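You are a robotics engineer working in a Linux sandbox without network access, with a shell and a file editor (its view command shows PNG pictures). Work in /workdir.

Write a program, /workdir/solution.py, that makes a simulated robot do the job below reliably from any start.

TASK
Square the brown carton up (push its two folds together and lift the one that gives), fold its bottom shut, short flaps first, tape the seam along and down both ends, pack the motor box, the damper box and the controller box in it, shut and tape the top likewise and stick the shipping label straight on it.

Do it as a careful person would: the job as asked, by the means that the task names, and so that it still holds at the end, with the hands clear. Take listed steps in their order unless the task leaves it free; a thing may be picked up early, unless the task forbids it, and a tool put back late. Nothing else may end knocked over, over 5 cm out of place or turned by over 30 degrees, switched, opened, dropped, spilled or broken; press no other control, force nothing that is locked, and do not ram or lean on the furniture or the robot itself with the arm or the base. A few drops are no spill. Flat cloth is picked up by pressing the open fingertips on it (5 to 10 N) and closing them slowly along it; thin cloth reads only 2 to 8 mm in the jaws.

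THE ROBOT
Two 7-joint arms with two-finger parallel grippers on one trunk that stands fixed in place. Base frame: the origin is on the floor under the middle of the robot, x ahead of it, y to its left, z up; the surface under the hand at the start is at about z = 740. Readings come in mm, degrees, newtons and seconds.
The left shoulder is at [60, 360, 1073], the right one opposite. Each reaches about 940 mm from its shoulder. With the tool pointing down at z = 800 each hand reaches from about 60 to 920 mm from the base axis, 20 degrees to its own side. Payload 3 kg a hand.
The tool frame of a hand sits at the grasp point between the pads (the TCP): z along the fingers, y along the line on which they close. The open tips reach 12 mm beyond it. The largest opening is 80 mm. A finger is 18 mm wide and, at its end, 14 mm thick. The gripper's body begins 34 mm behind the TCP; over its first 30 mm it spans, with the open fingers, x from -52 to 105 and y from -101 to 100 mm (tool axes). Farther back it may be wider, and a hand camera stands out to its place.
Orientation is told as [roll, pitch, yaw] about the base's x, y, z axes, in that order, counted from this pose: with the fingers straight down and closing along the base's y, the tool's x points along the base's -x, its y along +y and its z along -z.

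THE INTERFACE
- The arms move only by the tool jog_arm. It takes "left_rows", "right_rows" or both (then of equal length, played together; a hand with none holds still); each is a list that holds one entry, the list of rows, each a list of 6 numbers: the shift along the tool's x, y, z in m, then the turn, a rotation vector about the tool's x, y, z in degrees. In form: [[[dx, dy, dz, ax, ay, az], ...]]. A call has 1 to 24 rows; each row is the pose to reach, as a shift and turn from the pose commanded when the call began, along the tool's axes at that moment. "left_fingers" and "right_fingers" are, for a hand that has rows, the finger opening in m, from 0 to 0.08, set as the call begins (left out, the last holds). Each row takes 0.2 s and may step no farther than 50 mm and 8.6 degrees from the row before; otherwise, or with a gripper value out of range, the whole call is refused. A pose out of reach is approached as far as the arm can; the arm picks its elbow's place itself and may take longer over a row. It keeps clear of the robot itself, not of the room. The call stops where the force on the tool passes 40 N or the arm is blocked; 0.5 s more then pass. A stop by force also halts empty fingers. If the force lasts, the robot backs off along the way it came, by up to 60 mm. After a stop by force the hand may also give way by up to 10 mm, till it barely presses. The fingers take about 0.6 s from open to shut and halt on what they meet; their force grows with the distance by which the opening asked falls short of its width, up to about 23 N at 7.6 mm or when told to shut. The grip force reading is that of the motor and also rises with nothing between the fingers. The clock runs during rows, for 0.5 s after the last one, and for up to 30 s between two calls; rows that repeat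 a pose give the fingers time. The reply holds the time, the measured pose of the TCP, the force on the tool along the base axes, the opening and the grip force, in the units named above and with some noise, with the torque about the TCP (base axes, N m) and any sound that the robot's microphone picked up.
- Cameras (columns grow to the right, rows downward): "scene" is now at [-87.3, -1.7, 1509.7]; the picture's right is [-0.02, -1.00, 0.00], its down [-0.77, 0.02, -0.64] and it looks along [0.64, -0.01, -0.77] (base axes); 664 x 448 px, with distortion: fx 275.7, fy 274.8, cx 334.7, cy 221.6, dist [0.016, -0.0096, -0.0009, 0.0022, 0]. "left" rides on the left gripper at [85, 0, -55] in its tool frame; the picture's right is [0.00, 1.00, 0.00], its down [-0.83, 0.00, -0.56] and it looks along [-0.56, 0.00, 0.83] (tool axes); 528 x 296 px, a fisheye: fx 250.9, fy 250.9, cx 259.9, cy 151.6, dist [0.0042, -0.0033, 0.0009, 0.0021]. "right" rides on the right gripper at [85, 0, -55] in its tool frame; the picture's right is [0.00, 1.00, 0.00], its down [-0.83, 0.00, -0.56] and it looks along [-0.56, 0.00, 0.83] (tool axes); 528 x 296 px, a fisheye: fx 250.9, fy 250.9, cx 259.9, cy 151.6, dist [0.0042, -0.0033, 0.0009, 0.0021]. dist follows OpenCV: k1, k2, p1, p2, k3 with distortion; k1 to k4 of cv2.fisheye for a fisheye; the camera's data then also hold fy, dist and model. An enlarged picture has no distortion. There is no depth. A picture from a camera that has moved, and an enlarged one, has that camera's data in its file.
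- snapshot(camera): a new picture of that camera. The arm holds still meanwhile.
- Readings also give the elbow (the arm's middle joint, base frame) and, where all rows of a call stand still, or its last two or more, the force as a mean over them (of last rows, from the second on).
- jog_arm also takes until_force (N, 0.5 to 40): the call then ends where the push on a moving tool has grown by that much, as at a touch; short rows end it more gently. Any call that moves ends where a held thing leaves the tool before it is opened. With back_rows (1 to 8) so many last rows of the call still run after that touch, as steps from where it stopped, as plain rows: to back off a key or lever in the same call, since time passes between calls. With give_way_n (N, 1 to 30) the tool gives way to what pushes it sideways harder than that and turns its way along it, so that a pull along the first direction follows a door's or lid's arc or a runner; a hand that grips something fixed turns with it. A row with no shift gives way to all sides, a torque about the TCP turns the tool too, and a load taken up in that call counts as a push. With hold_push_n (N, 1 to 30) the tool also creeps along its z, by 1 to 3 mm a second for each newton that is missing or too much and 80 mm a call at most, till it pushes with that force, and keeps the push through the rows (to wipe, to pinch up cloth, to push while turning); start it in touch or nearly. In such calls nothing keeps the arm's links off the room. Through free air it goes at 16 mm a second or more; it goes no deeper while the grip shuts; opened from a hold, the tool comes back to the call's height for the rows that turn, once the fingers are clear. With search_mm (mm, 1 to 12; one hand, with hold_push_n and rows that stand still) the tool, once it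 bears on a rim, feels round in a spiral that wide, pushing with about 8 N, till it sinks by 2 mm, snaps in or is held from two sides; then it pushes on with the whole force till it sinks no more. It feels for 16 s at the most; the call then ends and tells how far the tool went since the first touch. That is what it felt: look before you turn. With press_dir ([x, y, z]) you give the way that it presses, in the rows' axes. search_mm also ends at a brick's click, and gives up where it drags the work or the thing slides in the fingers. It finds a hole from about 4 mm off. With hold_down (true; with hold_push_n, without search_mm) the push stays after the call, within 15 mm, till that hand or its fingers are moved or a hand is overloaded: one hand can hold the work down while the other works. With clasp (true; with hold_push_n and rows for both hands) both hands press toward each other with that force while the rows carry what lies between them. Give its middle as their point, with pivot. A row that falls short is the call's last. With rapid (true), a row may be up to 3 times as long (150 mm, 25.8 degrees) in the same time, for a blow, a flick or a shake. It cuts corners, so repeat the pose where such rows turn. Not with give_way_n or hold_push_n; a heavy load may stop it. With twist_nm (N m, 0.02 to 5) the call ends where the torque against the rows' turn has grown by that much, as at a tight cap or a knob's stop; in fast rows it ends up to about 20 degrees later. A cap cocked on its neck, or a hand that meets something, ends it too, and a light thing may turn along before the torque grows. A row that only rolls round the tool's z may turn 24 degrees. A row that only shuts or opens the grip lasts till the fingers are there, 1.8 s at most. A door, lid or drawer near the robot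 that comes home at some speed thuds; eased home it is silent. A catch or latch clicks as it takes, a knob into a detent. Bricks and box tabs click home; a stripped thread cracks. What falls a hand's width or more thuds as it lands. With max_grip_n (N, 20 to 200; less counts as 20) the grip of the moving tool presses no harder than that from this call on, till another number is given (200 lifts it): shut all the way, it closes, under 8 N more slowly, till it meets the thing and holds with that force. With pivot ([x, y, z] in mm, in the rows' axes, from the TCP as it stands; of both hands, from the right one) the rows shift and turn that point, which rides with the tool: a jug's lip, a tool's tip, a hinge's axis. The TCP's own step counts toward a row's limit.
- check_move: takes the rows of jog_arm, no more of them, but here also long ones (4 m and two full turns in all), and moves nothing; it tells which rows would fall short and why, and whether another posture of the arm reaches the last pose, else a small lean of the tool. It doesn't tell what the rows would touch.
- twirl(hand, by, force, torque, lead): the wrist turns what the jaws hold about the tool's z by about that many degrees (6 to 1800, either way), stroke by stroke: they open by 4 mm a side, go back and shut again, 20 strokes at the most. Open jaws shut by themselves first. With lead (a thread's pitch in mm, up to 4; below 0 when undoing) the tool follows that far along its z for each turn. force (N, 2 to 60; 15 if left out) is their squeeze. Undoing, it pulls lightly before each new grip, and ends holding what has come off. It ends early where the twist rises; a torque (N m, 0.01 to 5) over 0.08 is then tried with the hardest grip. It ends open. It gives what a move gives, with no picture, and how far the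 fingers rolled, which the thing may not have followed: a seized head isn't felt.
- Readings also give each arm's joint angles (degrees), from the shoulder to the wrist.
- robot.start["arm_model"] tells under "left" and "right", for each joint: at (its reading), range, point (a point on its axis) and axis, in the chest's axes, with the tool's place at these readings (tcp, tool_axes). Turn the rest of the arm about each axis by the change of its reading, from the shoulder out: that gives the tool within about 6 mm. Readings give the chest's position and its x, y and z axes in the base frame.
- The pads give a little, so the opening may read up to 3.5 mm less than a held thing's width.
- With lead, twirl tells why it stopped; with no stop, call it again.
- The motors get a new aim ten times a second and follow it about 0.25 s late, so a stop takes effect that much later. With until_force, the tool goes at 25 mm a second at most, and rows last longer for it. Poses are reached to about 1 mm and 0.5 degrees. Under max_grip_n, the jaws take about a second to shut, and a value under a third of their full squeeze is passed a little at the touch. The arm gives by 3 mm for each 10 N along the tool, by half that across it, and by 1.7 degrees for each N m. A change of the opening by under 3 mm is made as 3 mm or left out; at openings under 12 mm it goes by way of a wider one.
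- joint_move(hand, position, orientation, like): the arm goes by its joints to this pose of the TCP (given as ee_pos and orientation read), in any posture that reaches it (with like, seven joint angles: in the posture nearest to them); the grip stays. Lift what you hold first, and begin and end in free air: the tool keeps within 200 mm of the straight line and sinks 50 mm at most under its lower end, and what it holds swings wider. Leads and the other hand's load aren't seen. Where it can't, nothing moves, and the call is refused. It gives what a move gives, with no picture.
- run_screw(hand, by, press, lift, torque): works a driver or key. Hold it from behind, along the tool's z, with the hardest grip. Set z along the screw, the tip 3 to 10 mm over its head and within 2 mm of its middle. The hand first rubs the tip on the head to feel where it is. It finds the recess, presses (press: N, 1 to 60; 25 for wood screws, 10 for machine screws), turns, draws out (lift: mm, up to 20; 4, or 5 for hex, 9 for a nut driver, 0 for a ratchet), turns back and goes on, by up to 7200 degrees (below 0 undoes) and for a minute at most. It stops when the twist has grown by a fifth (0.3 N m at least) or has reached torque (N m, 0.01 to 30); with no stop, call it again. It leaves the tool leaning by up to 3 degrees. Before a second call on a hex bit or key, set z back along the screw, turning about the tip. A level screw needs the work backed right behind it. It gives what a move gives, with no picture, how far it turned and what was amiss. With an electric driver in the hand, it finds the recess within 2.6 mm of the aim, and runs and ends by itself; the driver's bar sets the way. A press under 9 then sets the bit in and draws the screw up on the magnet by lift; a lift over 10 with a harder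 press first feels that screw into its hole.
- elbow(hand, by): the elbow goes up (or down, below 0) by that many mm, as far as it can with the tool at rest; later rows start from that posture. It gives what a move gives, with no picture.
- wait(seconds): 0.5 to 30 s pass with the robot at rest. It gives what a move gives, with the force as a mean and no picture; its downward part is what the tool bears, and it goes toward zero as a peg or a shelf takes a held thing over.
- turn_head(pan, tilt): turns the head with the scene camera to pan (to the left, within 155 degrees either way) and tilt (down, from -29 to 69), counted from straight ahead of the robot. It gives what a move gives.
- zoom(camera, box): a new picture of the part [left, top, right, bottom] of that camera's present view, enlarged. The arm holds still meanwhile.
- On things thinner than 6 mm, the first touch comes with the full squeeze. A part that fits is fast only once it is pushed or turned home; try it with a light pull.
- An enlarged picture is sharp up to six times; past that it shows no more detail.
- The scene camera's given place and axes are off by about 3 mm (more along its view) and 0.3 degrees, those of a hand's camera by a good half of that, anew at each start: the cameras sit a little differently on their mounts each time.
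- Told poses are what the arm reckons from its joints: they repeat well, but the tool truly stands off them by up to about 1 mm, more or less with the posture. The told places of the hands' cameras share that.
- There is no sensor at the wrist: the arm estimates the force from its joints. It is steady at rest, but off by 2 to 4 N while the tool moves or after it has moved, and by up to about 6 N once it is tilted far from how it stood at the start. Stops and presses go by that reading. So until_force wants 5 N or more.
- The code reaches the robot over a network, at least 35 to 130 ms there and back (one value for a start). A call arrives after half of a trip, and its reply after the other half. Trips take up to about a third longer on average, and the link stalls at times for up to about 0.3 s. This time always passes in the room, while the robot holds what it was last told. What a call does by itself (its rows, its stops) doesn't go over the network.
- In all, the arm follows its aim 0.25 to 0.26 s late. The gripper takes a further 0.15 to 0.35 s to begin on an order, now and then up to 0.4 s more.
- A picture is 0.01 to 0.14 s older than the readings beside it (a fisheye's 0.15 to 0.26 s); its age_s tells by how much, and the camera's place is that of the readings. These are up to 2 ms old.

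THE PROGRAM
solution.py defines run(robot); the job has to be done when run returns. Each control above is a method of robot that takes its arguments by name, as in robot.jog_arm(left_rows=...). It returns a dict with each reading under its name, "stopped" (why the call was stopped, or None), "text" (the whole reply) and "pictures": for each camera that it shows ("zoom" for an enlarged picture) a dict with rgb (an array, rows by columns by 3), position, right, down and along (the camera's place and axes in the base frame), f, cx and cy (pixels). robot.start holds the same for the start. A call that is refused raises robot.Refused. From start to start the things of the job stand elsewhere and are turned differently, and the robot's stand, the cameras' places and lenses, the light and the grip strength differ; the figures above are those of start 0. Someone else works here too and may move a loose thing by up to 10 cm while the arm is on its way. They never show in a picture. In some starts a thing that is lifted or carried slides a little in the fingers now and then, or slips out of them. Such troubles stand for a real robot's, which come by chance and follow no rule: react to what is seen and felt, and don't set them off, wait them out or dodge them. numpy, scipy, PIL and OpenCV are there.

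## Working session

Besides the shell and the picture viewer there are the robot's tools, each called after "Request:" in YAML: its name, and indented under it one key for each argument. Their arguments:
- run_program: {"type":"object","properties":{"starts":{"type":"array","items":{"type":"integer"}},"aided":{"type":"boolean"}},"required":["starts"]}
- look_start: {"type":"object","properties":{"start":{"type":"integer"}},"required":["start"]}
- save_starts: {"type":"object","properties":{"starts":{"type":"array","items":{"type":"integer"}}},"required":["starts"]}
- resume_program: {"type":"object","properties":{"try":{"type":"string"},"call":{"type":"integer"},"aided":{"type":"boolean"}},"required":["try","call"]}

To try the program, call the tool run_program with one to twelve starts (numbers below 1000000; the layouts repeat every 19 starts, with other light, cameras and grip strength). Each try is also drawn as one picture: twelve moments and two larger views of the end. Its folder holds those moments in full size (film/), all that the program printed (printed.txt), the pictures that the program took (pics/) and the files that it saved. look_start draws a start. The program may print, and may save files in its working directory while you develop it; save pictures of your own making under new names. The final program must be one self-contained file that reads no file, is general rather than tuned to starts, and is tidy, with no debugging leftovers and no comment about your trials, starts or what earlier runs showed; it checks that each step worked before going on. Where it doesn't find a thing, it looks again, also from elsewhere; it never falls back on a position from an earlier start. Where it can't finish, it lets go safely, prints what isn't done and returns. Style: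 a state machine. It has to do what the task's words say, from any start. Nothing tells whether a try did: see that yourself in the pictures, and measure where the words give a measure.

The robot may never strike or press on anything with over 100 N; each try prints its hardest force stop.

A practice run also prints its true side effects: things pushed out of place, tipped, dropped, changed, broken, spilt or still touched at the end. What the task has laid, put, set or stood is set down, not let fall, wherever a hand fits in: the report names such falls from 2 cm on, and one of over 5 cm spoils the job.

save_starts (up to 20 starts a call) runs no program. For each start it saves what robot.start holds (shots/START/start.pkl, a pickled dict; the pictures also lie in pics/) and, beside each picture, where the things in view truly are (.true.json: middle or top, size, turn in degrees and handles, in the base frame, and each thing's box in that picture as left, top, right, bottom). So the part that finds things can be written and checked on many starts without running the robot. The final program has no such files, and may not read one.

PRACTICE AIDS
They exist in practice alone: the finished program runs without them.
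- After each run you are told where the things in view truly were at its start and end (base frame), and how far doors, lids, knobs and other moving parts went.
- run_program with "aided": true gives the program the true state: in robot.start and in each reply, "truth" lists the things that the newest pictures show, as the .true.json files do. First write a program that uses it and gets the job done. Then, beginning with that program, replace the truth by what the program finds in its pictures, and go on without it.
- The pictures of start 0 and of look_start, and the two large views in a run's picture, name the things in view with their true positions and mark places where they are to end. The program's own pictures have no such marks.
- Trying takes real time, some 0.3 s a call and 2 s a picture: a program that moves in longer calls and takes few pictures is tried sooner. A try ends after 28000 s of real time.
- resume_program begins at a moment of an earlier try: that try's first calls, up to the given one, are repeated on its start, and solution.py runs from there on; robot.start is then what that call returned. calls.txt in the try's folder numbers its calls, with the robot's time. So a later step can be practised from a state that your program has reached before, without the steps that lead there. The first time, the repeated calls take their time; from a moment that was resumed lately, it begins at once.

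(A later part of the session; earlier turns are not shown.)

```bash
cd /workdir; cat src/c_things.py src/d_poses.py
```

```text
# ---------------------------------------------------------------- things

@dataclass(frozen=True)
class Thing:
    """Something on the table. Its own axes are e, along its yaw, and n, to the left of that."""
    x: float
    y: float
    yaw: float

    @property
    def e(self):
        return heading(self.yaw)

    @property
    def n(self):
        return heading(self.yaw + 90)

    def at(self, along=0, across=0, up=0):
        return np.array([self.x, self.y, TABLE + up]) + along * self.e + across * self.n

    def spread(self, points):
        """Points given in the thing's own axes, in the base frame."""
        return self.at() + points @ np.array([self.e, self.n, Z])

    def part(self, along, across, *size):
        return Block(*self.at(along, across)[:2], self.yaw, *size)

    def offset(self, other):
        return np.hypot(self.x - other.x, self.y - other.y)

    def toward(self, other, share):
        return replace(self, x=self.x + (other.x - self.x) * share, y=self.y + (other.y - self.y) * share,
                       yaw=self.yaw + (other.yaw - self.yaw) * share)


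@dataclass(frozen=True)
class Block(Thing):
    length: float
    width: float
    height: float
    base: float = 0

    def solids(self):
        return [self.spread(grid((-self.length / 2, self.length / 2), (-self.width / 2, self.width / 2),
                                 (self.base, self.base + self.height)))]

    def blocks(self):
        return [self]

    def points(self):
        shares = np.linspace(-0.5, 0.5, 5)
        return self.spread(grid(shares * self.length, shares * self.width, (self.base,)))

    def distance(self, points):
        """How near some points come. Heights are known well, so a gap in height counts double."""
        local = (points - self.at()) @ np.array([self.e, self.n, Z]).T
        outside = (np.abs(local) - (self.length / 2, self.width / 2, self.base + self.height)) * (1, 1, 2)
        return (np.linalg.norm(np.maximum(outside, 0), axis=1) + np.minimum(outside.max(1), 0)).min()


@dataclass(frozen=True)
class Gun(Thing):
    """The tape gun on its side; e runs from the handle to the roller."""

    def solids(self):
        """Its red parts: the handle and the hub of the roll."""
        hub = [36 * X + 10 * Y + 55 * Z + 38 * heading(angle) for angle in range(0, 360, 20)]
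        return [self.spread(grid((-152, -26), (-29, -7), (12, 46))), self.spread(np.array(hub))]

    def blocks(self):
        return [self.part(-89, -18, 126, 24, 48), self.part(36, 10, 106, 106, 58),
                self.part(110, -30, 90, 66, 58)]


@dataclass(frozen=True)
class Label(Thing):
    """The shipping label on its feeder; e points to the end that stands free."""
    up: float = 75

    def solids(self):
        return [self.spread(grid((-57, 57), (-38, 38), (self.up,)))]

    def blocks(self):
        return [self.part(-26, 0, 118, 120, 75), self.part(0, 0, 114, 76, 76)]


LYING, BOTTOM_UP, ON_END, UPRIGHT = "lying", "bottom up", "on end", "upright"
LONG, SHORT, CARD, FLAP = 220.0, 150.5, 3.5, 75.0
LONG_HINGE, SHORT_HINGE = 51.3, 47.5


@dataclass(frozen=True)
class Carton(Thing):
    """The carton. Lying, x and y are the middle of the wall it lies on; else those of its outline.

    shear is the angle between its walls; the flap angles are those of the upper flaps, left,
    right, near and far, counted inward from straight up.
    """
    stance: str
    shear: float = 90
    left: float = 0
    right: float = 0
    near: float = 0
    far: float = 0

    @property
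    def rim(self):
        """Height of the upper long flaps' hinges."""
        return 2 * LONG_HINGE + (FLAP if self.stance == BOTTOM_UP else 1)

    @property
    def outline(self):
        """Length along e and height of the carton with one end shut and the other open."""
        size = LONG + 2 * CARD, 2 * LONG_HINGE + 1 + FLAP
        return size[::-1] if self.stance == ON_END else size

    def solids(self):
        """The corners of its walls and flaps."""
        slant = heading(self.shear) * SHORT / 2
        lower = 90 if self.stance == UPRIGHT else 0
        panels = []
        for middle, along, size, hinge, upper in (
                (slant, -X, LONG, LONG_HINGE, self.left), (-slant, X, LONG, LONG_HINGE, self.right),
                (-X * LONG / 2, -unit(slant), SHORT, SHORT_HINGE, self.near),
                (X * LONG / 2, unit(slant), SHORT, SHORT_HINGE, self.far)):
            out = np.cross(along, Z)
            middle = middle + out * CARD / 2
            panels.append(middle + grid((-.5, .5), (-.5, .5), (-1, 1)) @ [along * size, out * CARD, Z * hinge])
            for end, angle in ((Z, upper), (-Z, lower)):
                axes = [along * (size - 3), (out * cos(angle) + end * sin(angle)) * CARD,
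                        (end * cos(angle) - out * sin(angle)) * FLAP]
                panels.append(middle + end * hinge + grid((-.5, .5), (-.5, .5), (0, 1)) @ axes)
        panels = np.array(panels)
        if self.stance == LYING:
            panels = (panels + slant + CARD * Y) @ [X, Z, -Y]
        elif self.stance == ON_END:
            panels = panels @ [-Z, Y, X] + (FLAP / 2 - 0.5, 0, LONG / 2 + CARD)
        else:
            panels = panels + Z * (self.rim - LONG_HINGE)
        return list(self.spread(panels))

    def points(self):
        """Points all over its walls and flaps."""
        weights = np.array([np.kron(np.kron([a, 1 - a], [.5, .5]), [b, 1 - b])
                            for a in np.linspace(0, 1, 7) for b in (0, .5, 1)])
        return np.vstack(weights @ np.array(self.solids()))

    def blocks(self):
        corners = (np.vstack(self.solids()) - self.at()) @ np.array([self.e, self.n, Z]).T
        low, high = corners.min(0), corners.max(0)
        return [self.part(*(low + high)[:2] / 2, *(high - low)[:2], high[2])]


BOX_SIZES = {"motor box": (56, 56, 50), "damper box": (70, 45, 35), "controller box": (90, 52, 30)}


@dataclass(frozen=True)
class Bench:
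    """The free part of the table: its front and left edges, and the foot of the leaflet at its back."""
    front: float
    left: float
    leaflet: Block

    def blocks(self):
        slope = [self.leaflet.part(100 + 0.64 * (height - 54), 0, 200, self.leaflet.width, height)
                 for height in range(54, 271, 54)]
        columns = [Block(*SHOULDER[hand][:2], 0, 250, 250, 600) for hand in HANDS]
        return slope + columns + [Block(self.front + 300, self.left + 210, 0, 600, 400, 45)]


HAND_BODY = np.vstack([
    grid((-20, 20), np.linspace(-101, 101, 9), (-34,)),
    grid((-30, 30), np.linspace(-98, 98, 9), (-70, -100)),
    grid((-52,), (-13, 13), (-45, -85)),
    [(x, y, z) for y in (-14, 14) for x, z in ((50, -58), (75, -58), (95, -45), (110, -65), (88, -80))],
    [(52 * cos(a), 52 * sin(a), z) for a in range(0, 360, 45) for z in (-110, -160, -210, -260)]])


def hand_points(pose, opening=80):
    half = opening / 2
    fingers = np.vstack([grid((-9, 9), (-half - 14, -half, half, half + 14), (12, 0)),
                         grid((-10, 10), (-half - 24, half + 24), (-20,))])
    return pose[0] + np.vstack([HAND_BODY, fingers]) @ pose[1].T


def clearance(points, things):
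    return min((block.distance(points) for thing in things for block in thing.blocks()), default=999)


# ---------------------------------------------------------------- where the hands go

def pressing_pose(thing, along, up, camera):
    """Fingertips on top of a thing, to slide it."""
    return placed(thing.at(along, 0, up), pitched(heading(thing.yaw + camera)), (0, 0, 12))


def backing_pose(carton, shear, back=0, up=0):
    """The left fingertips behind the lying carton's left fold, leaning away as the wall comes up."""
    lean = np.interp(shear, (32, 60), (0, 22))
    point = carton.at(-LONG / 2 - 1 - back, 0, 2 + up + 18 * sin(lean))
    return placed(point, pitched(-carton.e, lean), (-9, 0, 12))


def raising_pose(carton, shear, push=0, up=0):
    """One right finger behind the right fold and, once that is up, the other on the upper wall."""
    depth = np.interp(shear, (2, 15, 30, 60, 78, 100, 135), (-3.7, -3, 1, 7.5, 12.5, 13.5, 15))
    along = LONG / 2 + SHORT * cos(shear) + CARD * sin(shear) + depth * max(-0.18, -cos(shear) / sin(shear))
    height = CARD + SHORT * sin(shear) - CARD * cos(shear) - depth
    return placed(carton.at(along - push, 0, height + up), rolled(carton.e, 10), (0, -40, 12))


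def lifting_pose(carton, back=0):
    """The left jaws round the upper flap on the near side of the lying carton."""
    point = carton.at(SHORT * cos(carton.shear), -107, 1.5 * CARD + SHORT * sin(carton.shear))
    return placed(point, frame(heading(carton.yaw + 75), -carton.e), (0, 0, back))


def pinching_pose(carton, back=0):
    """The left jaws round the left long flap, from above."""
    flap = Z * cos(carton.left) - carton.n * sin(carton.left)
    axes = frame(carton.e * sin(15) - flap * cos(15), -carton.e)
    return placed(carton.at(-10, 77, carton.rim) + 56 * flap, axes, (0, 0, back))


def short_flap_pose(carton, hand, angle, radius, lean=15, gap=0):
    """A hand's inner finger on the outside of its short flap."""
    out = -SIDE[hand] * carton.e
    point = (carton.at(up=carton.rim - 4) + out * LONG / 2 + radius * (Z * cos(angle) - out * sin(angle))
             + (7.75 + gap) * (out * cos(angle) + Z * sin(angle)))
    return placed(point, rolled(out, lean), (0, 47, 6))


def long_flap_pose(carton, hand, angle, radius=None):
    """A hand's fingertips on the outside of its long flap."""
    out = SIDE[hand] * carton.n
    radius = radius or np.interp(angle, (35, 50, 70, 86), (58, 52, 42, 38))
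    normal = out * cos(angle) + Z * sin(angle)
    point = carton.at(up=carton.rim) + 77 * out + radius * (Z * cos(angle) - out * sin(angle))
    return touching(point + normal * CARD / 2, pitched(out, np.interp(angle, (-60, 0), (50, 35))), normal)


def spreading_pose(carton, hand, angle, radius, gap=0):
    """A hand's fingertips on the inside of its long flap, which stands out by `angle`."""
    out = SIDE[hand] * carton.n
    normal = Z * sin(angle) - out * cos(angle)
    point = carton.at(up=carton.rim) + 75 * out + radius * (Z * cos(angle) + out * sin(angle))
    return touching(point + gap * normal, pitched(out, 22), normal)


def seam_holding_pose(carton, up):
    """The left fingertips on both long flaps near the close end of the seam."""
    axes = pitched(heading(carton.yaw + 140), 35)
    return placed(carton.at(-65, 0, carton.rim + up), axes, (7.3, 0, 11.3))


def side_holding_pose(carton, up, out=0):
    """The left fingertips on the carton's left edge, clear of the tape."""
    return placed(carton.at(30, 64 + out, carton.rim + up), pitched(carton.n, 35), (7.3, 0, 11.3))


ROLLER = np.array([-183.5, -32, 0])


def gun_grip(gun):
    return gun.at(-42, -18, 29), pitched(-gun.e)


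def taping_pose(carton, along, up, tilt=0, roller=ROLLER):
    """The right hand with the gun's roller at a place in the plane of the seam."""
    axes = frame(carton.n, Z * cos(tilt) - carton.e * sin(tilt))
    return placed(carton.at(along, 0, carton.rim + up), axes, roller)


def clasping_pose(carton, hand, roll, lift, gap):
    """A hand's fingertips on its side wall, the carton rolled away from the robot by `roll`."""
    length, height = carton.outline
    along, up = (-3, 25) if carton.stance == ON_END else (-30, 40)
    out, rolling = SIDE[hand] * carton.n, turn(carton.n, roll)
    middle = carton.at(up=(height * cos(roll) + length * sin(roll)) / 2 + lift)
    point = middle + rolling @ (along * carton.e + up * Z) + out * (SHORT / 2 + CARD + gap)
    camera = rolling @ -carton.e
    return touching(point, turn(np.cross(out, camera), roll / 8) @ frame(-out, camera), out)


def box_grips(box, lean=0, along=0, dip=10):
    """The ways to take a box across its width, camera up; each with the box as seen that way."""
    turns = (0, 90, 180, 270) if box.length == box.width else (0, 180)
    boxes = [replace(box, yaw=wrap(box.yaw + angle)) for angle in turns]
    return [(box_grip(turned, lean, along, dip), turned) for turned in boxes]


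def box_grip(box, lean=0, along=0, dip=10):
    return box.at(along, 0, box.base + box.height - dip), pitched(box.e, -lean)


@dataclass(frozen=True)
class Berth:
    """Where a box goes in the carton, and the hold on it that keeps the hand off the walls."""
    across: float
    base: float
    sidestep: float
    hold: tuple


BERTHS = {"motor box": Berth(-42, 5, 0, (30, -8, 7)),
          "damper box": Berth(24, 7, 8, (18, 25, 4)),
          "controller box": Berth(-25, 55, 0, (20, -5, 7))}


def packed_box(carton, name):
    berth = BERTHS[name]
    return Block(*carton.at(0, berth.across)[:2], carton.yaw - 90, *BOX_SIZES[name], berth.base)


def peeling_pose(label, pitch, roll, out, up):
    """The jaws above and below the label's free end."""
    return label.at(out, 0, label.up + up), frame(-label.e * cos(pitch) - Z * sin(pitch), roll * label.n)


def laying_pose(label, roll, out, up):
    """The jaws that hold the label's near end, `out` from its far end."""
    return peeling_pose(label, 55, roll, out - 57, up)


def viewing_pose(point, distance, azimuth):
    """A hand with its camera looking down at a point from one side."""
    side = heading(azimuth)
    return placed(point + distance * (side * cos(57) + Z * sin(57)), pitched(side, 8), (85, 0, -55))


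def swinging(hand, start, end):
    """Poses from one to the other, turning the way round that the wrist can."""
    def wrist_yaw(pose):
        middle = bearing(pose[0] - SHOULDER[hand]) - 135 * SIDE[hand]
        return middle + wrap(bearing(pose[1][:, 0]) - middle)

    angle = wrist_yaw(end) - wrist_yaw(start)
    unturned = end[0], turn(Z, -angle) @ end[1]
    steps = [(between(start, unturned, share), share) for share in (0.25, 0.5, 0.75, 1)]
    return [(point, turn(Z, angle * share) @ axes) for (point, axes), share in steps]
```

```bash
cd /workdir; cat src/e_arms.py src/f_plans.py
```

```text
# ---------------------------------------------------------------- moving

GIVE = 0.3
FINGERS_DOWN = np.diag([-1.0, 1, -1])
REST = {hand: (np.array([430.0, 500 * SIDE[hand], 1120]), pitched(heading(135 * SIDE[hand]))) for hand in HANDS}


class Slip(Trouble):
    """What a hand held has left it."""


class Arms:
    """Both arms, moved by poses in the base frame."""

    def __init__(self, robot):
        self.robot = robot
        self.reading = robot.start
        self.aim = {hand: self.pose(hand) for hand in HANDS}

    def pose(self, hand):
        axes = Rotation.from_euler("xyz", self.reading[f"{hand}_orientation"], degrees=True).as_matrix()
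        return np.array(self.reading[f"{hand}_ee_pos"], float), axes @ FINGERS_DOWN

    def force(self, hand):
        return np.array(self.reading[f"{hand}_wrist_force"], float)

    def width(self, hand):
        return self.reading[f"{hand}_grip_width"]

    def settle(self, reply, aims):
        """Take in a move's reply; raise if the move did not get through."""
        self.reading = reply
        self.aim.update(aims)
        astray = "out of reach" in reply["text"] and any(
            np.linalg.norm(self.pose(hand)[0] - aim[0]) > 8 for hand, aim in aims.items())
        if reply["stopped"] or astray:
            self.aim.update({hand: self.pose(hand) for hand in aims})
            reason = reply["stopped"] or "a pose was out of reach"
            raise Slip(reason) if "left the tool" in reason else Trouble(reason)

    def glide(self, step=40, swing=7, grip=None, push=None, **ways):
        """Take one hand, or both in step, through poses: at most `step` and `swing` a row."""
        paths = {hand: [self.aim[hand]] for hand in ways}
        for goals in zip(*ways.values()):
            legs = [(hand, paths[hand][-1], goal) for hand, goal in zip(ways, goals)]
            rows = int(np.ceil(max(max(1, np.linalg.norm(b[0] - a[0]) / step,
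                                       np.degrees(Rotation.from_matrix(a[1].T @ b[1]).magnitude()) / swing)
                                   for _, a, b in legs)))
            for hand, a, b in legs:
                paths[hand] += [between(a, b, (row + 1) / rows) for row in range(rows)]
        for first in range(1, len(paths[next(iter(ways))]), 24):
            call, aims = {} if push is None else {"hold_push_n": push}, {}
            for hand, path in paths.items():
                (origin, axes), poses = self.aim[hand], path[first:first + 24]
                call[f"{hand}_rows"] = [[
                    (axes.T @ (point - origin) / 1000).tolist()
                    + Rotation.from_matrix(axes.T @ turned).as_rotvec(degrees=True).tolist()
                    for point, turned in poses]]
                if grip is not None and first == 1:
                    call[f"{hand}_fingers"] = float(grip) / 1000
                aims[hand] = poses[-1]
            self.settle(self.robot.jog_arm(**call), aims)

    def move(self, hand, *poses, **how):
        self.glide(**{hand: poses}, **how)

    def press(self, hand, force, *poses, **how):
        """Go through poses, creeping along the fingers so as to press with a force."""
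        self.move(hand, *poses, push=force, **how)
        point, axes = self.aim[hand]
        creep = (self.pose(hand)[0] - point - GIVE * self.force(hand)) @ axes[:, 2]
        self.aim[hand] = point + creep * axes[:, 2], axes

    def move_both(self, pose_of, thing, *keys, **how):
        """Both hands through the poses that pose_of(thing, hand, *key) gives."""
        self.glide(**{hand: [pose_of(thing, hand, *key) for key in keys] for hand in HANDS}, **how)

    def shift(self, hand, *shifts, **how):
        self.move(hand, *[shifted(self.aim[hand], shift) for shift in shifts], **how)

    def grip(self, hand, opening):
        self.move(hand, *[self.aim[hand]] * 3, grip=opening)
        return self.width(hand)

    def travel(self, hand, poses, then=None):
        """Go through free air to the first of some poses that has a way, in the posture for the pose to come."""
        for pose in poses:
            angles = Rotation.from_matrix(pose[1] @ FINGERS_DOWN).as_euler("xyz", degrees=True)
            try:
                reply = self.robot.joint_move(hand=hand, position=pose[0].tolist(), orientation=angles.tolist(),
                                              like=best_posture(hand, then or pose).tolist())
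            except self.robot.Refused:
                continue
            return self.settle(reply, {hand: pose})
        raise Trouble(f"the {hand} arm finds no way there")

    def rest(self, *hands):
        for hand in hands:
            if np.linalg.norm(self.aim[hand][0] - REST[hand][0]) > 1:
                self.travel(hand, [REST[hand]])


# ---------------------------------------------------------------- choosing places

@dataclass
class Plan:
    """The telling poses of a piece of work, and the shapes that the carton takes in it."""
    moves: list
    shapes: list = field(default_factory=list)
    opening: float = 80
    margin: float = 25

    def points(self):
        return np.vstack([hand_points(pose, self.opening) for _, pose in self.moves]
                         + [shape.points() for shape in self.shapes])

    def rating(self, things, to_beat=-np.inf):
        """Above 0 the work can be done; at 40 the joints are at ease and the margin is kept."""
        rating = 40 * min(1, clearance(self.points(), things) / self.margin)
        for hand, pose in self.moves:
            if rating <= to_beat:
                break
            rating = min(rating, comfort(hand, pose))
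        return rating


def choose(options, plan_of, things, cost=lambda option: 0):
    """The option whose rating less its cost is highest, and that rating."""
    best, best_rating, best_score = None, -np.inf, -np.inf
    for option in sorted(options, key=cost):
        if 40 - cost(option) <= best_score:
            break
        rating = plan_of(option).rating(things, best_score + cost(option))
        if rating - cost(option) > best_score:
            best, best_rating, best_score = option, rating, rating - cost(option)
    return best, best_rating


def squaring_plan(carton):
    square = replace(carton, shear=85)
    moves = ([("right", raising_pose(carton, shear, push)) for shear, push in ((2, -14), (45, 0), (135, 0))]
             + [("left", backing_pose(carton, shear, 10)) for shear in (2, 90)]
             + [("left", lifting_pose(square, back)) for back in (0, 50)])
    return Plan(moves, [replace(carton, shear=shear) for shear in (2, 90, 115, 138)])


def folding_plan(site):
    cartons = replace(site, stance=BOTTOM_UP), replace(site, stance=UPRIGHT)
    moves = [(hand, short_flap_pose(carton, hand, *key))
             for carton in cartons for hand in HANDS for key in ((0, 100, 15, 20), (100, 52, 25))]
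    return Plan(moves + [("left", pinching_pose(carton, 50)) for carton in cartons], list(cartons))


def rolled_site(site, stance):
    return replace(site, stance=stance, yaw=min(site.yaw, 8))


def packing_carton(site):
    return replace(rolled_site(site, UPRIGHT), left=-40, right=-40)


def working_plan(site):
    """Taping, turning over and packing, which all happen at one place."""
    first, second = replace(site, stance=BOTTOM_UP), replace(site, stance=UPRIGHT)
    on_end, opened = rolled_site(site, ON_END), replace(rolled_site(site, UPRIGHT), left=-80, right=-80)
    moves = []
    for carton in (second, first):
        moves += [("right", taping_pose(carton, *key)) for key in
                  ((-160, -40, 45), (-120, 8, 50), (150, 60), (135, -50))]
        moves += [("left", pose) for pose in
                  (seam_holding_pose(carton, 0), side_holding_pose(carton, 0), pinching_pose(carton, 50))]
    for hand in HANDS:
        moves += [(hand, clasping_pose(carton, hand, roll, *key)) for key in ((0, 10), (20, 50))
                  for carton, roll in ((first, 0), (rolled_site(site, BOTTOM_UP), 90), (on_end, 0), (on_end, 90))]
        moves += [(hand, long_flap_pose(first, hand, 86)), (hand, long_flap_pose(opened, hand, -62)),
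                  (hand, spreading_pose(opened, hand, 80, 55))]
    moves += [("left", pinching_pose(replace(first, yaw=-45), 50))]
    return Plan(moves, [opened, on_end] + [replace(first, yaw=yaw) for yaw in (site.yaw, -10, -35, -60)])


def choose_sites(carton, bench, things):
    """Where to square the carton, where to tape it, and how to turn it for its short flaps."""
    options = [Carton(x, y, yaw, BOTTOM_UP) for x in np.arange(bench.front + 145, 680, 20)
               for y in range(-280, -60, 20) for yaw in (5, 10, 15, 20, 25)]
    taping, taping_rating = choose(options, working_plan, things, lambda site: 0.02 * (site.y + 280))
    folding, folding_rating = choose([replace(taping, yaw=yaw) for yaw in (-35, -45, -55, -65, -75)],
                                     folding_plan, things, lambda site: -0.1 * site.yaw)
    options = [replace(carton, x=x, y=y, yaw=yaw) for x in np.arange(bench.front + 100, 680, 20)
               for y in range(-320, 20, 20) for yaw in (-105, -95, -85, -75)]
    squaring, squaring_rating = choose(
        options + [carton], squaring_plan, things,
        lambda site: 0.02 * (site.y + 320) + 0.02 * site.offset(carton) + 0.2 * abs(site.yaw - carton.yaw)
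        + 8 * (site is not carton))
    if min(taping_rating, folding_rating, squaring_rating) < -5:
        raise Trouble("there is no room to work on the table")
    return squaring, folding, taping


def taking_plan(hand, pose, box, lift):
    return Plan([(hand, pose), (hand, shifted(pose, lift * Z / 2)), (hand, shifted(pose, lift * Z))],
                opening=jaw_opening(box), margin=12)


def jaw_opening(box):
    return min(80, box.width + 22)


def packing_grip(name, box, things):
    """The right hand's best hold on a box that is to be packed: the box turned to suit, and a rating."""
    (_, turned), rating = choose(box_grips(box, *BERTHS[name].hold),
                                 lambda grip: taking_plan("right", grip[0], box, 190), things)
    return turned, rating
```

```bash
cd /workdir; cat src/g_eyes.py
```

```text
# ---------------------------------------------------------------- seeing

CAMERA_PLACE = np.array([85.0, 0, -55])
CAMERA_AXES = np.array([[0, 1, 0], [-0.827, 0, -0.562], [-0.562, 0, 0.827]])
CARTON, TAPE, GUN, LABEL = "carton", "tape", "tape gun", "shipping label"

# Hue, its tolerance and least strength, counted from the colour of the table.
TINTS = {CARTON: (-58, 11, 0.24), TAPE: (-60, 9, 0.6), GUN: (-8, 13, 0.5), "motor box": (133, 22, 0.25),
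         "damper box": (-80, 10, 0.48), "controller box": (-143, 22, 0.33)}


class Lost(Trouble):
    """A thing is not where it was looked for."""


class View:
    """A picture without distortion, and where it was taken from."""

    def __init__(self, picture, table_tint=None):
        self.origin = np.array(picture["position"])
        self.axes = np.array([picture["right"], picture["down"], picture["along"]])
        self.f, self.centre = picture["f"], np.array([picture["cx"], picture["cy"]])
        levels = np.log(cv2.GaussianBlur(picture["rgb"].astype(np.float32), (0, 0), 0.8) + 4)
        self.light = levels[..., 1]
        self.pixels = np.dstack(np.indices(self.light.shape)[::-1])
        tint = levels[..., [0, 2]] - levels[..., [1]]
        self.table_tint = self.find_table_tint(tint) if table_tint is None else table_tint
        red, blue = np.moveaxis(tint - self.table_tint, 2, 0)
        self.hue, self.strength = np.degrees(np.arctan2(blue, red)), np.hypot(red, blue)

    def find_table_tint(self, tint):
        """Of the greys at table height the table's is the bluest."""
        greys = tint[self.within((400, 800), (-600, 200)) & (np.abs(tint).max(2) < 0.3)]
        if len(greys) < 500:
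            raise Lost("the table is not in view")
        blueness = greys[:, 1] - greys[:, 0]
        return np.median(greys[np.abs(blueness - np.percentile(blueness, 75)) < 0.04], axis=0)

    def project(self, points):
        rays = (points - self.origin) @ self.axes.T
        return rays[..., :2] / np.maximum(rays[..., 2:], 5) * self.f + self.centre

    def lift(self, pixels, up=0):
        """The points at a height over the table that pixels show."""
        rays = (pixels - self.centre) / self.f @ self.axes[:2] + self.axes[2]
        return self.origin + rays * (TABLE + up - self.origin[2]) / np.minimum(rays[..., 2:], -1e-3)

    def within(self, xs, ys, up=0):
        x, y, _ = np.moveaxis(self.lift(self.pixels, up), 2, 0)
        return (x > xs[0]) & (x < xs[1]) & (y > ys[0]) & (y < ys[1])

    def scale(self, point):
        return self.f / ((point - self.origin) @ self.axes[2])

    def cover(self, solids):
        """The pixels that some convex solids would cover."""
        mask = np.zeros(self.light.shape, np.uint8)
        for solid in solids:
            cv2.fillConvexPoly(mask, cv2.convexHull((self.project(solid) * 16).astype(np.int32)), 1, shift=4)
        return mask

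    def tinted(self, name):
        hue, tolerance, strength = TINTS[name]
        return (np.abs(wrap(self.hue - hue)) < tolerance) & (self.strength > strength)

    def table(self):
        return self.strength < 0.05

    def white(self):
        return (self.strength < 0.22) & (self.light > np.percentile(self.light[self.table()], 60) + 0.25)

    def clue(self, name, where=True):
        """For each pixel: 1 where it shows the thing, -1 where it does not, 0 where it may hide it."""
        if name == LABEL:
            return np.where(closed(self.white() & where, 5), 1, -1).astype(np.float32)
        own, plain = self.tinted(name), self.strength < TINTS[name][2]
        own &= where
        if name in BOX_SIZES:
            own = filled(own & largest_patch(closed(opened(own, 2), self.f // 25)))
            plain |= self.tinted(CARTON)
        return np.where(own, 1, np.where(plain, -1, 0)).astype(np.float32)


def closed(mask, size):
    return cv2.morphologyEx(mask.astype(np.uint8), cv2.MORPH_CLOSE, np.ones((int(size),) * 2)) > 0


def opened(mask, size):
    return cv2.morphologyEx(mask.astype(np.uint8), cv2.MORPH_OPEN, np.ones((int(size),) * 2)) > 0


def largest_patch(mask):
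    _, patches, stats, _ = cv2.connectedComponentsWithStats(mask.astype(np.uint8), connectivity=4)
    return patches == 1 + stats[1:, cv2.CC_STAT_AREA].argmax() if len(stats) > 1 else mask


def filled(mask):
    hull = np.zeros(mask.shape, np.uint8)
    if mask.any():
        cv2.fillConvexPoly(hull, cv2.convexHull(cv2.findNonZero(mask.astype(np.uint8))), 1)
    return hull > 0


class Fit:
    """Matches a thing's outline to the clues in some views."""

    def __init__(self, name, views, clues=None):
        self.name, self.views = name, views
        self.clues = [cv2.GaussianBlur(clue, (0, 0), 1.2) for clue in clues or [view.clue(name) for view in views]]

    def score(self, thing):
        solids = thing.solids()
        return sum(float(cv2.multiply(clue, view.cover(solids), dtype=cv2.CV_32F).sum())
                   for view, clue in zip(self.views, self.clues))

    def improve(self, thing, steps, halvings):
        """Pattern search over some of a thing's fields."""
        best = self.score(thing)
        for scale in 0.5 ** np.arange(halvings + 1):
            for _ in range(12):
                before = best
                for (name, step), sign in product(steps.items(), (1, -1)):
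                    trial = replace(thing, **{name: getattr(thing, name) + sign * step * scale})
                    score = self.score(trial)
                    if score > best + 2 * step * scale:
                        thing, best = trial, score
                if best == before:
                    break
        return thing

    def best(self, guesses, steps, halvings):
        rough = [self.improve(guess, steps, 1) for guess in guesses]
        return self.improve(max(rough, key=self.score), steps, halvings)

    def match(self, thing):
        """The share of the telling pixels in and near the outline that agree with it, in the worst view."""
        shares = []
        for view, clue in zip(self.views, self.clues):
            cover = view.cover(thing.solids())
            near = cv2.dilate(cover, np.ones((3, 3)), iterations=int(np.sqrt(cover.sum()) / 12)) > cover
            inside = clue[cover > 0]
            agreed, against = (inside > 0.3).sum(), (inside < -0.3).sum() + (clue[near] > 0.3).sum()
            shares.append(agreed / max(agreed + against, 0.3 * cover.sum(), 1))
        return min(shares)

    def checked(self, thing, least):
        if self.match(thing) < least:
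            raise Lost(f"the {self.name} is not to be seen")
        return thing


def density(view, mask, size):
    """The share of a mask in a square of some size on the table, round each pixel."""
    return cv2.blur(mask.astype(np.float32), (int(size * view.scale(np.array([600, -150, TABLE]))),) * 2)


def peak(view, values, up):
    return view.lift(view.pixels.reshape(-1, 2)[values.argmax()], up)[:2]


def see_bench(view):
    table = largest_patch(opened(view.table() & ~view.white() & view.within((200, 1100), (-800, 500)), 3))
    x, y, _ = view.lift(view.pixels[table]).T
    front, left = np.percentile(x, 0.3) - 2, np.percentile(y, 99.7) + 4
    white = opened(view.white(), 3)
    border = white & ~np.roll(white, -1, axis=0) & np.roll(view.table() & ~white, -3, axis=0)
    foot = view.lift(view.pixels[border & view.within((front + 300, front + 600), (left - 780, left - 220))])
    if len(foot) < 50:
        raise Lost("the leaflet is not to be seen")
    lines = [(yaw, depth) for yaw in np.arange(-15, 15.5, 1) for depth in (foot @ heading(yaw))[::5]]
    yaw, depth = max(lines, key=lambda line: (np.abs(foot @ heading(line[0]) - line[1]) < 4).sum())
    ends = np.percentile(foot[np.abs(foot @ heading(yaw) - depth) < 5] @ heading(yaw + 90), (1, 99))
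    middle = depth * heading(yaw) + ends.mean() * heading(yaw + 90)
    return Bench(front, left, Block(*middle[:2], yaw, 0, max(420, 830 - np.ptp(ends)), 265))


def on_bench(view, bench, up):
    return view.within((bench.front - 40, bench.front + 560), (bench.left - 980, bench.left + 110), up)


def spot(name, view, bench):
    """Find the gun, the label or a box anywhere on the table."""
    clue = view.clue(name, on_bench(view, bench, 30))
    if name == LABEL:
        dark = view.light < np.median(view.light[view.table()]) - 0.4
        place = peak(view, density(view, clue > 0, 65) ** 2 * density(view, dark & view.table(), 150), 75)
        guesses = [Label(*place, yaw) for yaw in (140, 180, 220)]
    elif name == GUN:
        place = peak(view, density(view, clue > 0, 65), 55)
        guesses = [Gun(*(place - along * heading(yaw)[:2]), yaw) for yaw in range(-60, 61, 30) for along in (36, -89)]
    else:
        place = peak(view, density(view, clue > 0, 70), 25)
        guesses = [Block(*place, yaw, *BOX_SIZES[name]) for yaw in (0, 45, 90, 135)]
    fit = Fit(name, [view], [clue])
    return fit.checked(fit.best(guesses, dict(x=8, y=8, yaw=10), 3), 0.5)


def see(name, view, expected):
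    """Measure the gun, the label or a box from near by."""
    fit = Fit(name, [view], [view.clue(name, view.within(expected.x + np.array([-200, 200]), expected.y + np.array([-110, 110]), 40))])
    guesses = [replace(expected, yaw=expected.yaw + angle) for angle in (0, -15, 15)]
    return fit.checked(fit.best(guesses, dict(x=4, y=4, yaw=4), 4), 0.75)


def spot_carton(view, bench, expected):
    """Find the carton anywhere on the table, in one of some expected shapes."""
    card = opened(view.tinted(CARTON) & ~view.tinted(TAPE), 3)
    patch = largest_patch(card & on_bench(view, bench, 0))
    if patch.sum() < 500:
        raise Lost("the carton is not to be seen")
    guesses = []
    for carton, angle in product(expected, (0, -30, 30)):
        carton = replace(carton, yaw=carton.yaw + angle)
        outline = carton.blocks()[0]
        shift = view.lift(view.pixels[patch].mean(0), outline.height / 2) - outline.at()
        guesses.append(replace(carton, x=carton.x + shift[0], y=carton.y + shift[1]))
    fit = Fit(CARTON, [view])
    return fit.checked(fit.best(guesses, dict(x=16, y=16, yaw=8), 3), 0.7)


def see_carton(views, expected):
    """Measure the carton from two sides; it should be much like one of those expected."""
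    fit = Fit(CARTON, views)
    steps = dict(x=6, y=6, yaw=3)
    carton = fit.best(expected, steps, 1)
    if carton.shear > 10 and carton.stance != ON_END:
        steps["shear"] = 4
    if carton.stance in (BOTTOM_UP, UPRIGHT):
        steps.update(left=8, right=8)
        for flap in ("left", "right", "near", "far"):
            carton = max((replace(carton, **{flap: getattr(carton, flap) + change}) for change in range(-90, 91, 15)),
                         key=lambda trial: fit.score(trial) - 5 * abs(getattr(trial, flap) - getattr(carton, flap)))
    return fit.checked(fit.improve(carton, steps, 4), 0.85)


class Eyes:
    """Takes enlarged pictures of places in the room."""

    def __init__(self, robot, arms):
        self.robot, self.arms = robot, arms
        self.cameras = robot.start["pictures"]
        self.table_tints = {}

    def close_up(self, name, point, radius):
        camera = self.cameras[name]
        if name in HANDS:
            origin, axes = self.arms.pose(name)
            ray = CAMERA_AXES @ (axes.T @ (point - origin) - CAMERA_PLACE)
            pixel = unit(ray[:2]) * np.arccos(unit(ray)[2])
            reach = radius / np.linalg.norm(ray)
        else:
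            ray = np.array([camera["right"], camera["down"], camera["along"]]) @ (point - camera["position"])
            pixel, reach = ray[:2] / ray[2], radius / ray[2]
        corners = camera["f"] * (pixel + [[-reach], [reach]]) + (camera["cx"], camera["cy"])
        box = np.clip(corners, 0, np.array(camera["rgb"].shape[1::-1]) - 1)
        picture = self.robot.zoom(camera=name, box=box.astype(int).ravel().tolist())["pictures"]["zoom"]
        view = View(picture, self.table_tints.get(name))
        self.table_tints[name] = view.table_tint
        return view

    def overview(self):
        return self.close_up("scene", np.array([620, -180, TABLE]), 450)
```

```bash
cd /workdir; sed -n 1,330p src/h_job.py
```

```text
# ---------------------------------------------------------------- the job

STEPS = ["square the carton", "fold the bottom shut", "tape the bottom", "turn the carton upright",
         *[f"pack the {name}" for name in BOX_SIZES], "fold the top shut", "tape the top", "stick the label on"]
TRIES = 6


class Job:
    """The state machine. Each state is a method that returns the next one."""

    def __init__(self, robot):
        self.robot = robot
        self.arms = Arms(robot)
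        self.eyes = Eyes(robot, self.arms)
        self.bench = self.carton = None
        self.things = {}
        self.squaring_site = self.folding_site = self.taping_site = None
        self.put_back = None
        self.done = set()

    def run(self, state):
        visits = {}
        while state:
            key = state.__name__, len(self.done)
            visits[key] = visits.get(key, 0) + 1
            if visits[key] > TRIES:
                break
            try:
                state = state()
            except (Trouble, self.robot.Refused) as trouble:
                print(f"{state.__name__}: {trouble}")
                self.let_go()
                state = self.recover(state)
        self.let_go()
        missing = [step for step in STEPS if step not in self.done]
        print("Not done: " + ", ".join(missing) if missing else "All done.")

    def recover(self, state):
        """Find everything anew, then take the state up again."""
        try:
            self.look_round()
        except (Trouble, self.robot.Refused) as trouble:
            print(f"look_round: {trouble}")
        return state

    # ------------------------------------------------------------ getting there and away

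    def safe_height(self):
        top = self.carton.blocks()[0].height if self.carton else 0
        return TABLE + max(260, top + 90)

    def overheads(self, hand, pose):
        """Poses at a safe height over another, drawn in towards the shoulder more and more."""
        high = shifted(pose, Z * max(0, self.safe_height() - hand_points(pose)[:, 2].min()))
        inward = heading(bearing(SHOULDER[hand] - pose[0]))
        options = [shifted(high, inward * way) for way in range(0, 260, 25)]
        return [option for option in options
                if Plan([(hand, option)], margin=80).rating([self.bench], 10) > 10] or options

    def approach(self, hand, pose, then=None):
        self.arms.travel(hand, self.overheads(hand, pose)[::2], then or pose)

    def innermost_first(self, point):
        """The order in which the hands can take up places on either side of a point."""
        return sorted(HANDS, key=lambda hand: SIDE[hand] * (self.arms.aim[hand][0] - point)[1])

    def approach_both(self, pose_of, first, then):
        for hand in self.innermost_first(self.carton.at()):
            self.approach(hand, pose_of(self.carton, hand, *first), pose_of(self.carton, hand, *then))

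    def rise(self, *hands):
        """Lift hands out of the work."""
        ways = {}
        for hand in hands:
            pose, top = self.arms.aim[hand], self.overheads(hand, self.arms.aim[hand])[0]
            ways[hand] = [shifted(pose, Z * (top[0] - pose[0])[2] * 0.6), top]
        self.arms.glide(**ways)

    def let_go(self):
        """Put back what is held, open the hands and take them to rest."""
        def withdraw(hand):
            fingers = self.arms.aim[hand][1][:, 2]
            self.arms.grip(hand, min(80, self.arms.width(hand) + 20))
            if fingers[2] > -0.7:
                self.arms.shift(hand, -50 * fingers, step=15)
            self.rise(hand)

        steps = [self.put_back] if self.put_back else []
        self.put_back = None
        steps += [lambda hand=hand: withdraw(hand) for hand in HANDS
                  if self.arms.aim[hand][0][2] < self.safe_height() - 1]
        steps += [lambda hand=hand: self.arms.rest(hand) for hand in HANDS]
        for step in steps:
            try:
                step()
            except (Trouble, self.robot.Refused) as trouble:
                print(f"letting go: {trouble}")

    def obstacles(self, *without):
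        return [self.bench] + [thing for name, thing in self.things.items() if name not in without]

    def drag(self, hand, start, end, opening):
        """Press the fingertips on a thing and slide it."""
        self.approach(hand, start)
        self.arms.move(hand, shifted(start, 80 * Z), shifted(start, 12 * Z), grip=opening)
        self.arms.move(hand, shifted(start, -3 * Z), step=4)
        self.arms.move(hand, shifted(end, -3 * Z), step=8, swing=2.5)
        self.arms.move(hand, shifted(end, 15 * Z), step=6)
        self.rise(hand)

    # ------------------------------------------------------------ looking

    def view(self, hand, point, distance, azimuths):
        """Bring a hand's camera over a point, from the first of the sides that suits the arm."""
        azimuth, _ = choose(azimuths, lambda side: Plan([(hand, viewing_pose(point, distance, side))]), [],
                            lambda side: 0.25 * abs(side - azimuths[0]))
        self.arms.travel(hand, [viewing_pose(point, distance, azimuth + SIDE[hand] * more) for more in (0, 15, 30)])

    def look_round(self):
        """Find the things on the table with the scene camera."""
        self.arms.rest(*HANDS)
        picture = self.eyes.overview()
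        self.bench = self.bench or see_bench(picture)
        wanted = [GUN, LABEL] + [name for name in BOX_SIZES if f"pack the {name}" not in self.done]
        for name in wanted:
            rough = spot(name, picture, self.bench)
            self.things[name] = see(name, self.eyes.close_up("scene", rough.at(up=30), 90), rough) if name in BOX_SIZES else rough
        self.carton = spot_carton(picture, self.bench, [self.carton or Carton(0, 0, -95, LYING, 2)])

    def look_at_carton(self, *expected):
        """Measure the carton with both hand cameras; it should be much like one of those expected."""
        expected = expected or (self.carton,)
        outline = expected[0].blocks()[0]
        middle = outline.at(up=outline.height / 2)
        for hand in self.innermost_first(middle):
            self.view(hand, middle, 440, [SIDE[hand] * side for side in (100, 115, 130, 145, 85)])
        self.carton = see_carton([self.eyes.close_up(hand, middle, 240) for hand in HANDS], expected)
        return self.carton

    def look_down_at(self, hand, name, pose):
        """Measure a thing from a little way back along the pose that is to take it."""
        hover = shifted(pose, -150 * pose[1][:, 2])
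        self.approach(hand, hover, pose)
        self.arms.move(hand, hover, grip=80)
        expected = self.things[name]
        picture = self.eyes.close_up(hand, expected.at(up=40), 190 if name == GUN else 110)
        self.things[name] = seen = see(name, picture, expected)
        if seen.offset(expected) > 20 or abs(seen.yaw - expected.yaw) > 15:
            raise Trouble(f"the {name} has moved")
        return seen

    # ------------------------------------------------------------ boxes

    def take_box(self, hand, name, box, hold):
        self.things[name] = box
        box = self.look_down_at(hand, name, box_grip(box, *hold))
        grip = box_grip(box, *hold)
        self.arms.move(hand, shifted(grip, 40 * Z), grip=jaw_opening(box))
        self.arms.move(hand, grip, step=8)
        if abs(self.arms.grip(hand, 0) - box.width) > 7:
            raise Trouble(f"the {name} is not in the hand")
        return grip

    def release_box(self, hand, box):
        self.arms.grip(hand, box.width + 13)
        self.arms.shift(hand, 20 * Z, step=8)

    def park(self, names, room):
        """Move one of some boxes out of the room that is needed now, to where it is handy later."""
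        best = []
        for name in names:
            box, things = self.things[name], self.obstacles(name) + [self.carton]
            for hand in HANDS:
                (_, turned), rating = choose(box_grips(box), lambda grip: taking_plan(hand, grip[0], box, 90), things)
                best.append((min(rating, 25), hand == "right", name, hand, turned))
        best.sort(key=lambda entry: entry[:2], reverse=True)
        if best[0][0] < 8:
            return self.nudge(best[0][2])
        ways = [(name, hand, box) for rating, _, name, hand, box in best if rating >= 8 and name == best[0][2]]
        later = np.vstack([room, self.working_room()])
        for (needed, handy), (name, hand, box) in product(((later, True), (later, False), (room, False)), ways):
            spot = self.free_spot(name, hand, box, needed, handy)
            if spot:
                return self.carry(name, hand, box, spot)
        raise Trouble(f"there is no free place for the {name}")

    def free_spot(self, name, hand, box, room, handy):
        bench, things = self.bench, self.obstacles(name) + [self.carton]
        at_packing = self.obstacles(name) + [packing_carton(self.taping_site)]
        others = [self.things[other] for other in BOX_SIZES if other in self.things and other != name]
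        spots = [replace(box, x=x, y=y, yaw=yaw) for x in bench.front + np.arange(40, 420, 15)
                 for y in bench.left - np.arange(30, 880, 15) for yaw in range(-135, 181, 45)
                 if hand == "right" or y > -150]
        spots.sort(key=lambda spot: spot.offset(box) + 0.2 * abs(wrap(spot.yaw - box.yaw)))
        for spot in spots:
            outline = spot.points()
            if (outline[:, 0].min() > bench.front + 10 and outline[:, 1].min() > bench.left - 895
                    and spot.distance(room) > 22 and clearance(outline, others) > 30
                    and clearance(outline, things) > 14
                    and taking_plan(hand, box_grip(spot), spot, 90).rating(things, 25) > 25
                    and (not handy or packing_grip(name, spot, at_packing)[1] > 18)):
                return spot
        return None

    def carry(self, name, hand, box, spot):
        self.arms.rest(*set(HANDS) - {hand})
        grip, goal = self.take_box(hand, name, box, ()), box_grip(spot)
        self.put_back = lambda: self.arms.move(hand, shifted(grip, 70 * Z), grip, step=15)
        lifted = shifted(grip, 70 * Z)
        self.arms.move(hand, lifted, *swinging(hand, lifted, shifted(goal, 70 * Z)), shifted(goal, 12 * Z), step=25)
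        self.arms.move(hand, goal, step=4)
        self.put_back = None
        self.release_box(hand, spot)
        self.things[name] = spot
        self.rise(hand)

    def nudge(self, name):
        """Slide a box that the jaws cannot get at away from what hems it in."""
        box, things = self.things[name], self.obstacles(name) + [self.carton]

        def plan(option):
            hand, camera, goal = option
            poses = [pressing_pose(place, 0, box.height, camera) for place in (box, goal)]
            return Plan([(hand, pose) for pose in poses], opening=0, margin=12)

        goals = [replace(box, x=box.x + 60 * cos(way), y=box.y + 60 * sin(way)) for way in range(0, 360, 30)]
        goals = [goal for goal in goals if goal.x > self.bench.front + 70
                 and clearance(box.toward(goal, 0.5).points(), things) > 3
                 and clearance(goal.points(), things) > 8]
        if not goals:
            raise Trouble(f"the {name} is hemmed in")
        goal = max(goals, key=lambda goal: max(
            clearance(hand_points(pose, jaw_opening(box)), things) for pose, _ in box_grips(goal)))
        (hand, camera, _), _ = choose(list(product(HANDS, range(0, 360, 30), [goal])), plan, things)
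        self.arms.rest(*set(HANDS) - {hand})
        self.drag(hand, *[pose for _, pose in plan((hand, camera, goal)).moves], 0)
        self.things[name] = goal

    # ------------------------------------------------------------ states

    def survey(self):
        self.look_round()
        self.squaring_site, self.folding_site, self.taping_site = choose_sites(
            self.carton, self.bench, self.obstacles(*BOX_SIZES))
        return self.clear_table

    def working_room(self):
        """The room near the table that taping, turning over and packing will take."""
        points = np.vstack([working_plan(self.taping_site).points(), hand_points(gun_grip(self.things[GUN]), 50)])
        return points[points[:, 2] < TABLE + 70]

    def squaring_room(self):
        """The room near the table that sliding the flat carton, squaring it and standing it up will take."""
        standing = replace(self.squaring_site, stance=BOTTOM_UP, shear=90)
        points = np.vstack([squaring_plan(self.squaring_site).points()]
                           + [self.carton.toward(self.squaring_site, share).points() for share in (0, 0.33, 0.67)]
                           + [standing.toward(self.folding_site, share).points() for share in (0, 0.5, 1)])
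        return points[points[:, 2] < TABLE + 70]

    def clear(self, room):
        """Move the boxes out of some room."""
        for _ in range(8):
            names = [name for name in BOX_SIZES if name in self.things and self.things[name].distance(room) < 12]
            if not names:
                return
            self.park(names, room)
        raise Trouble("the boxes are still in the way")

    def clear_table(self):
        self.clear(self.squaring_room())
        return self.slide_carton

    def can_square(self):
        things = self.obstacles()
        return squaring_plan(self.carton).rating(things) > min(20, squaring_plan(self.squaring_site).rating(things) - 8)

    def slide_carton(self):
        """Bring the flat carton to where both hands can get at its folds."""
        self.look_round()
        if self.carton.shear < 30 and not self.can_square():
            self.clear(self.squaring_room())
            beyond = self.carton.toward(self.squaring_site, 1.15)
            self.drag("right", *[pressing_pose(place, 52, 12.3, 0) for place in (self.carton, beyond)], 80)
            self.carton = self.squaring_site
        if abs(self.look_at_carton().shear - 90) < 14:
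            return self.stand_carton
        return self.square if self.can_square() else self.slide_carton

    def square(self):
        """Push the two folds together, lift the one that gives and swing it past square."""
        arms, carton, start = self.arms, self.carton, self.carton.shear

        def raising(*keys):
            return [raising_pose(carton, *key) for key in keys]

        self.approach("left", backing_pose(carton, start, 10))
        self.approach("right", raising_pose(carton, start, -14))
        arms.glide(left=[backing_pose(carton, start, 10, up) for up in (100, 20)],
                   right=raising((start, -14, 100), (start, -14, 20)), grip=80)
        arms.move("left", backing_pose(carton, start, 10), backing_pose(carton, start), step=5)
        if start < 8:
            self.break_folds()
        else:
            arms.move("right", *raising((start, -14, -4), (start, 2, -4)), step=5)
        keys = [(shear, 120 / shear) for shear in (20, 32, 45, 60, 70, 76) if shear > (start if start > 8 else 40)]
        if keys:
            arms.glide(left=[backing_pose(carton, shear) for shear, _ in keys], right=raising(*keys), step=7)
        arms.press("right", 10, *[arms.aim["right"]] * 5)
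        arms.move("left", *[backing_pose(carton, *key) for key in ((90, 12, 20), (90, 60, 110), (45, 190, 260))])
        offset = arms.aim["right"][0] - raising_pose(carton, max(start, 76))[0]
        arms.press("right", 10, *[shifted(pose, offset) for pose in raising(*[(shear,) for shear in range(85, 126, 5)])],
                   step=7)
        arms.move("right", *raising((135,)), step=4)
        self.robot.wait(seconds=8)
        arms.move("right", *raising((120, 0, 4), (105, 0, 6), (90, -3, 8), (80, -8, 25)), step=8)
        self.carton = replace(carton, shear=85)
        self.rise("right")
        if abs(self.look_at_carton().shear - 90) > 14:
            return self.slide_carton
        self.done.add("square the carton")
        return self.stand_carton

    def break_folds(self):
        """Squeeze the flat carton and lift its right fold; the push eases if the walls part."""
        arms, carton = self.arms, self.carton

        def push(*keys, step):
            arms.move("right", *[raising_pose(carton, *key) for key in keys], step=step)
```

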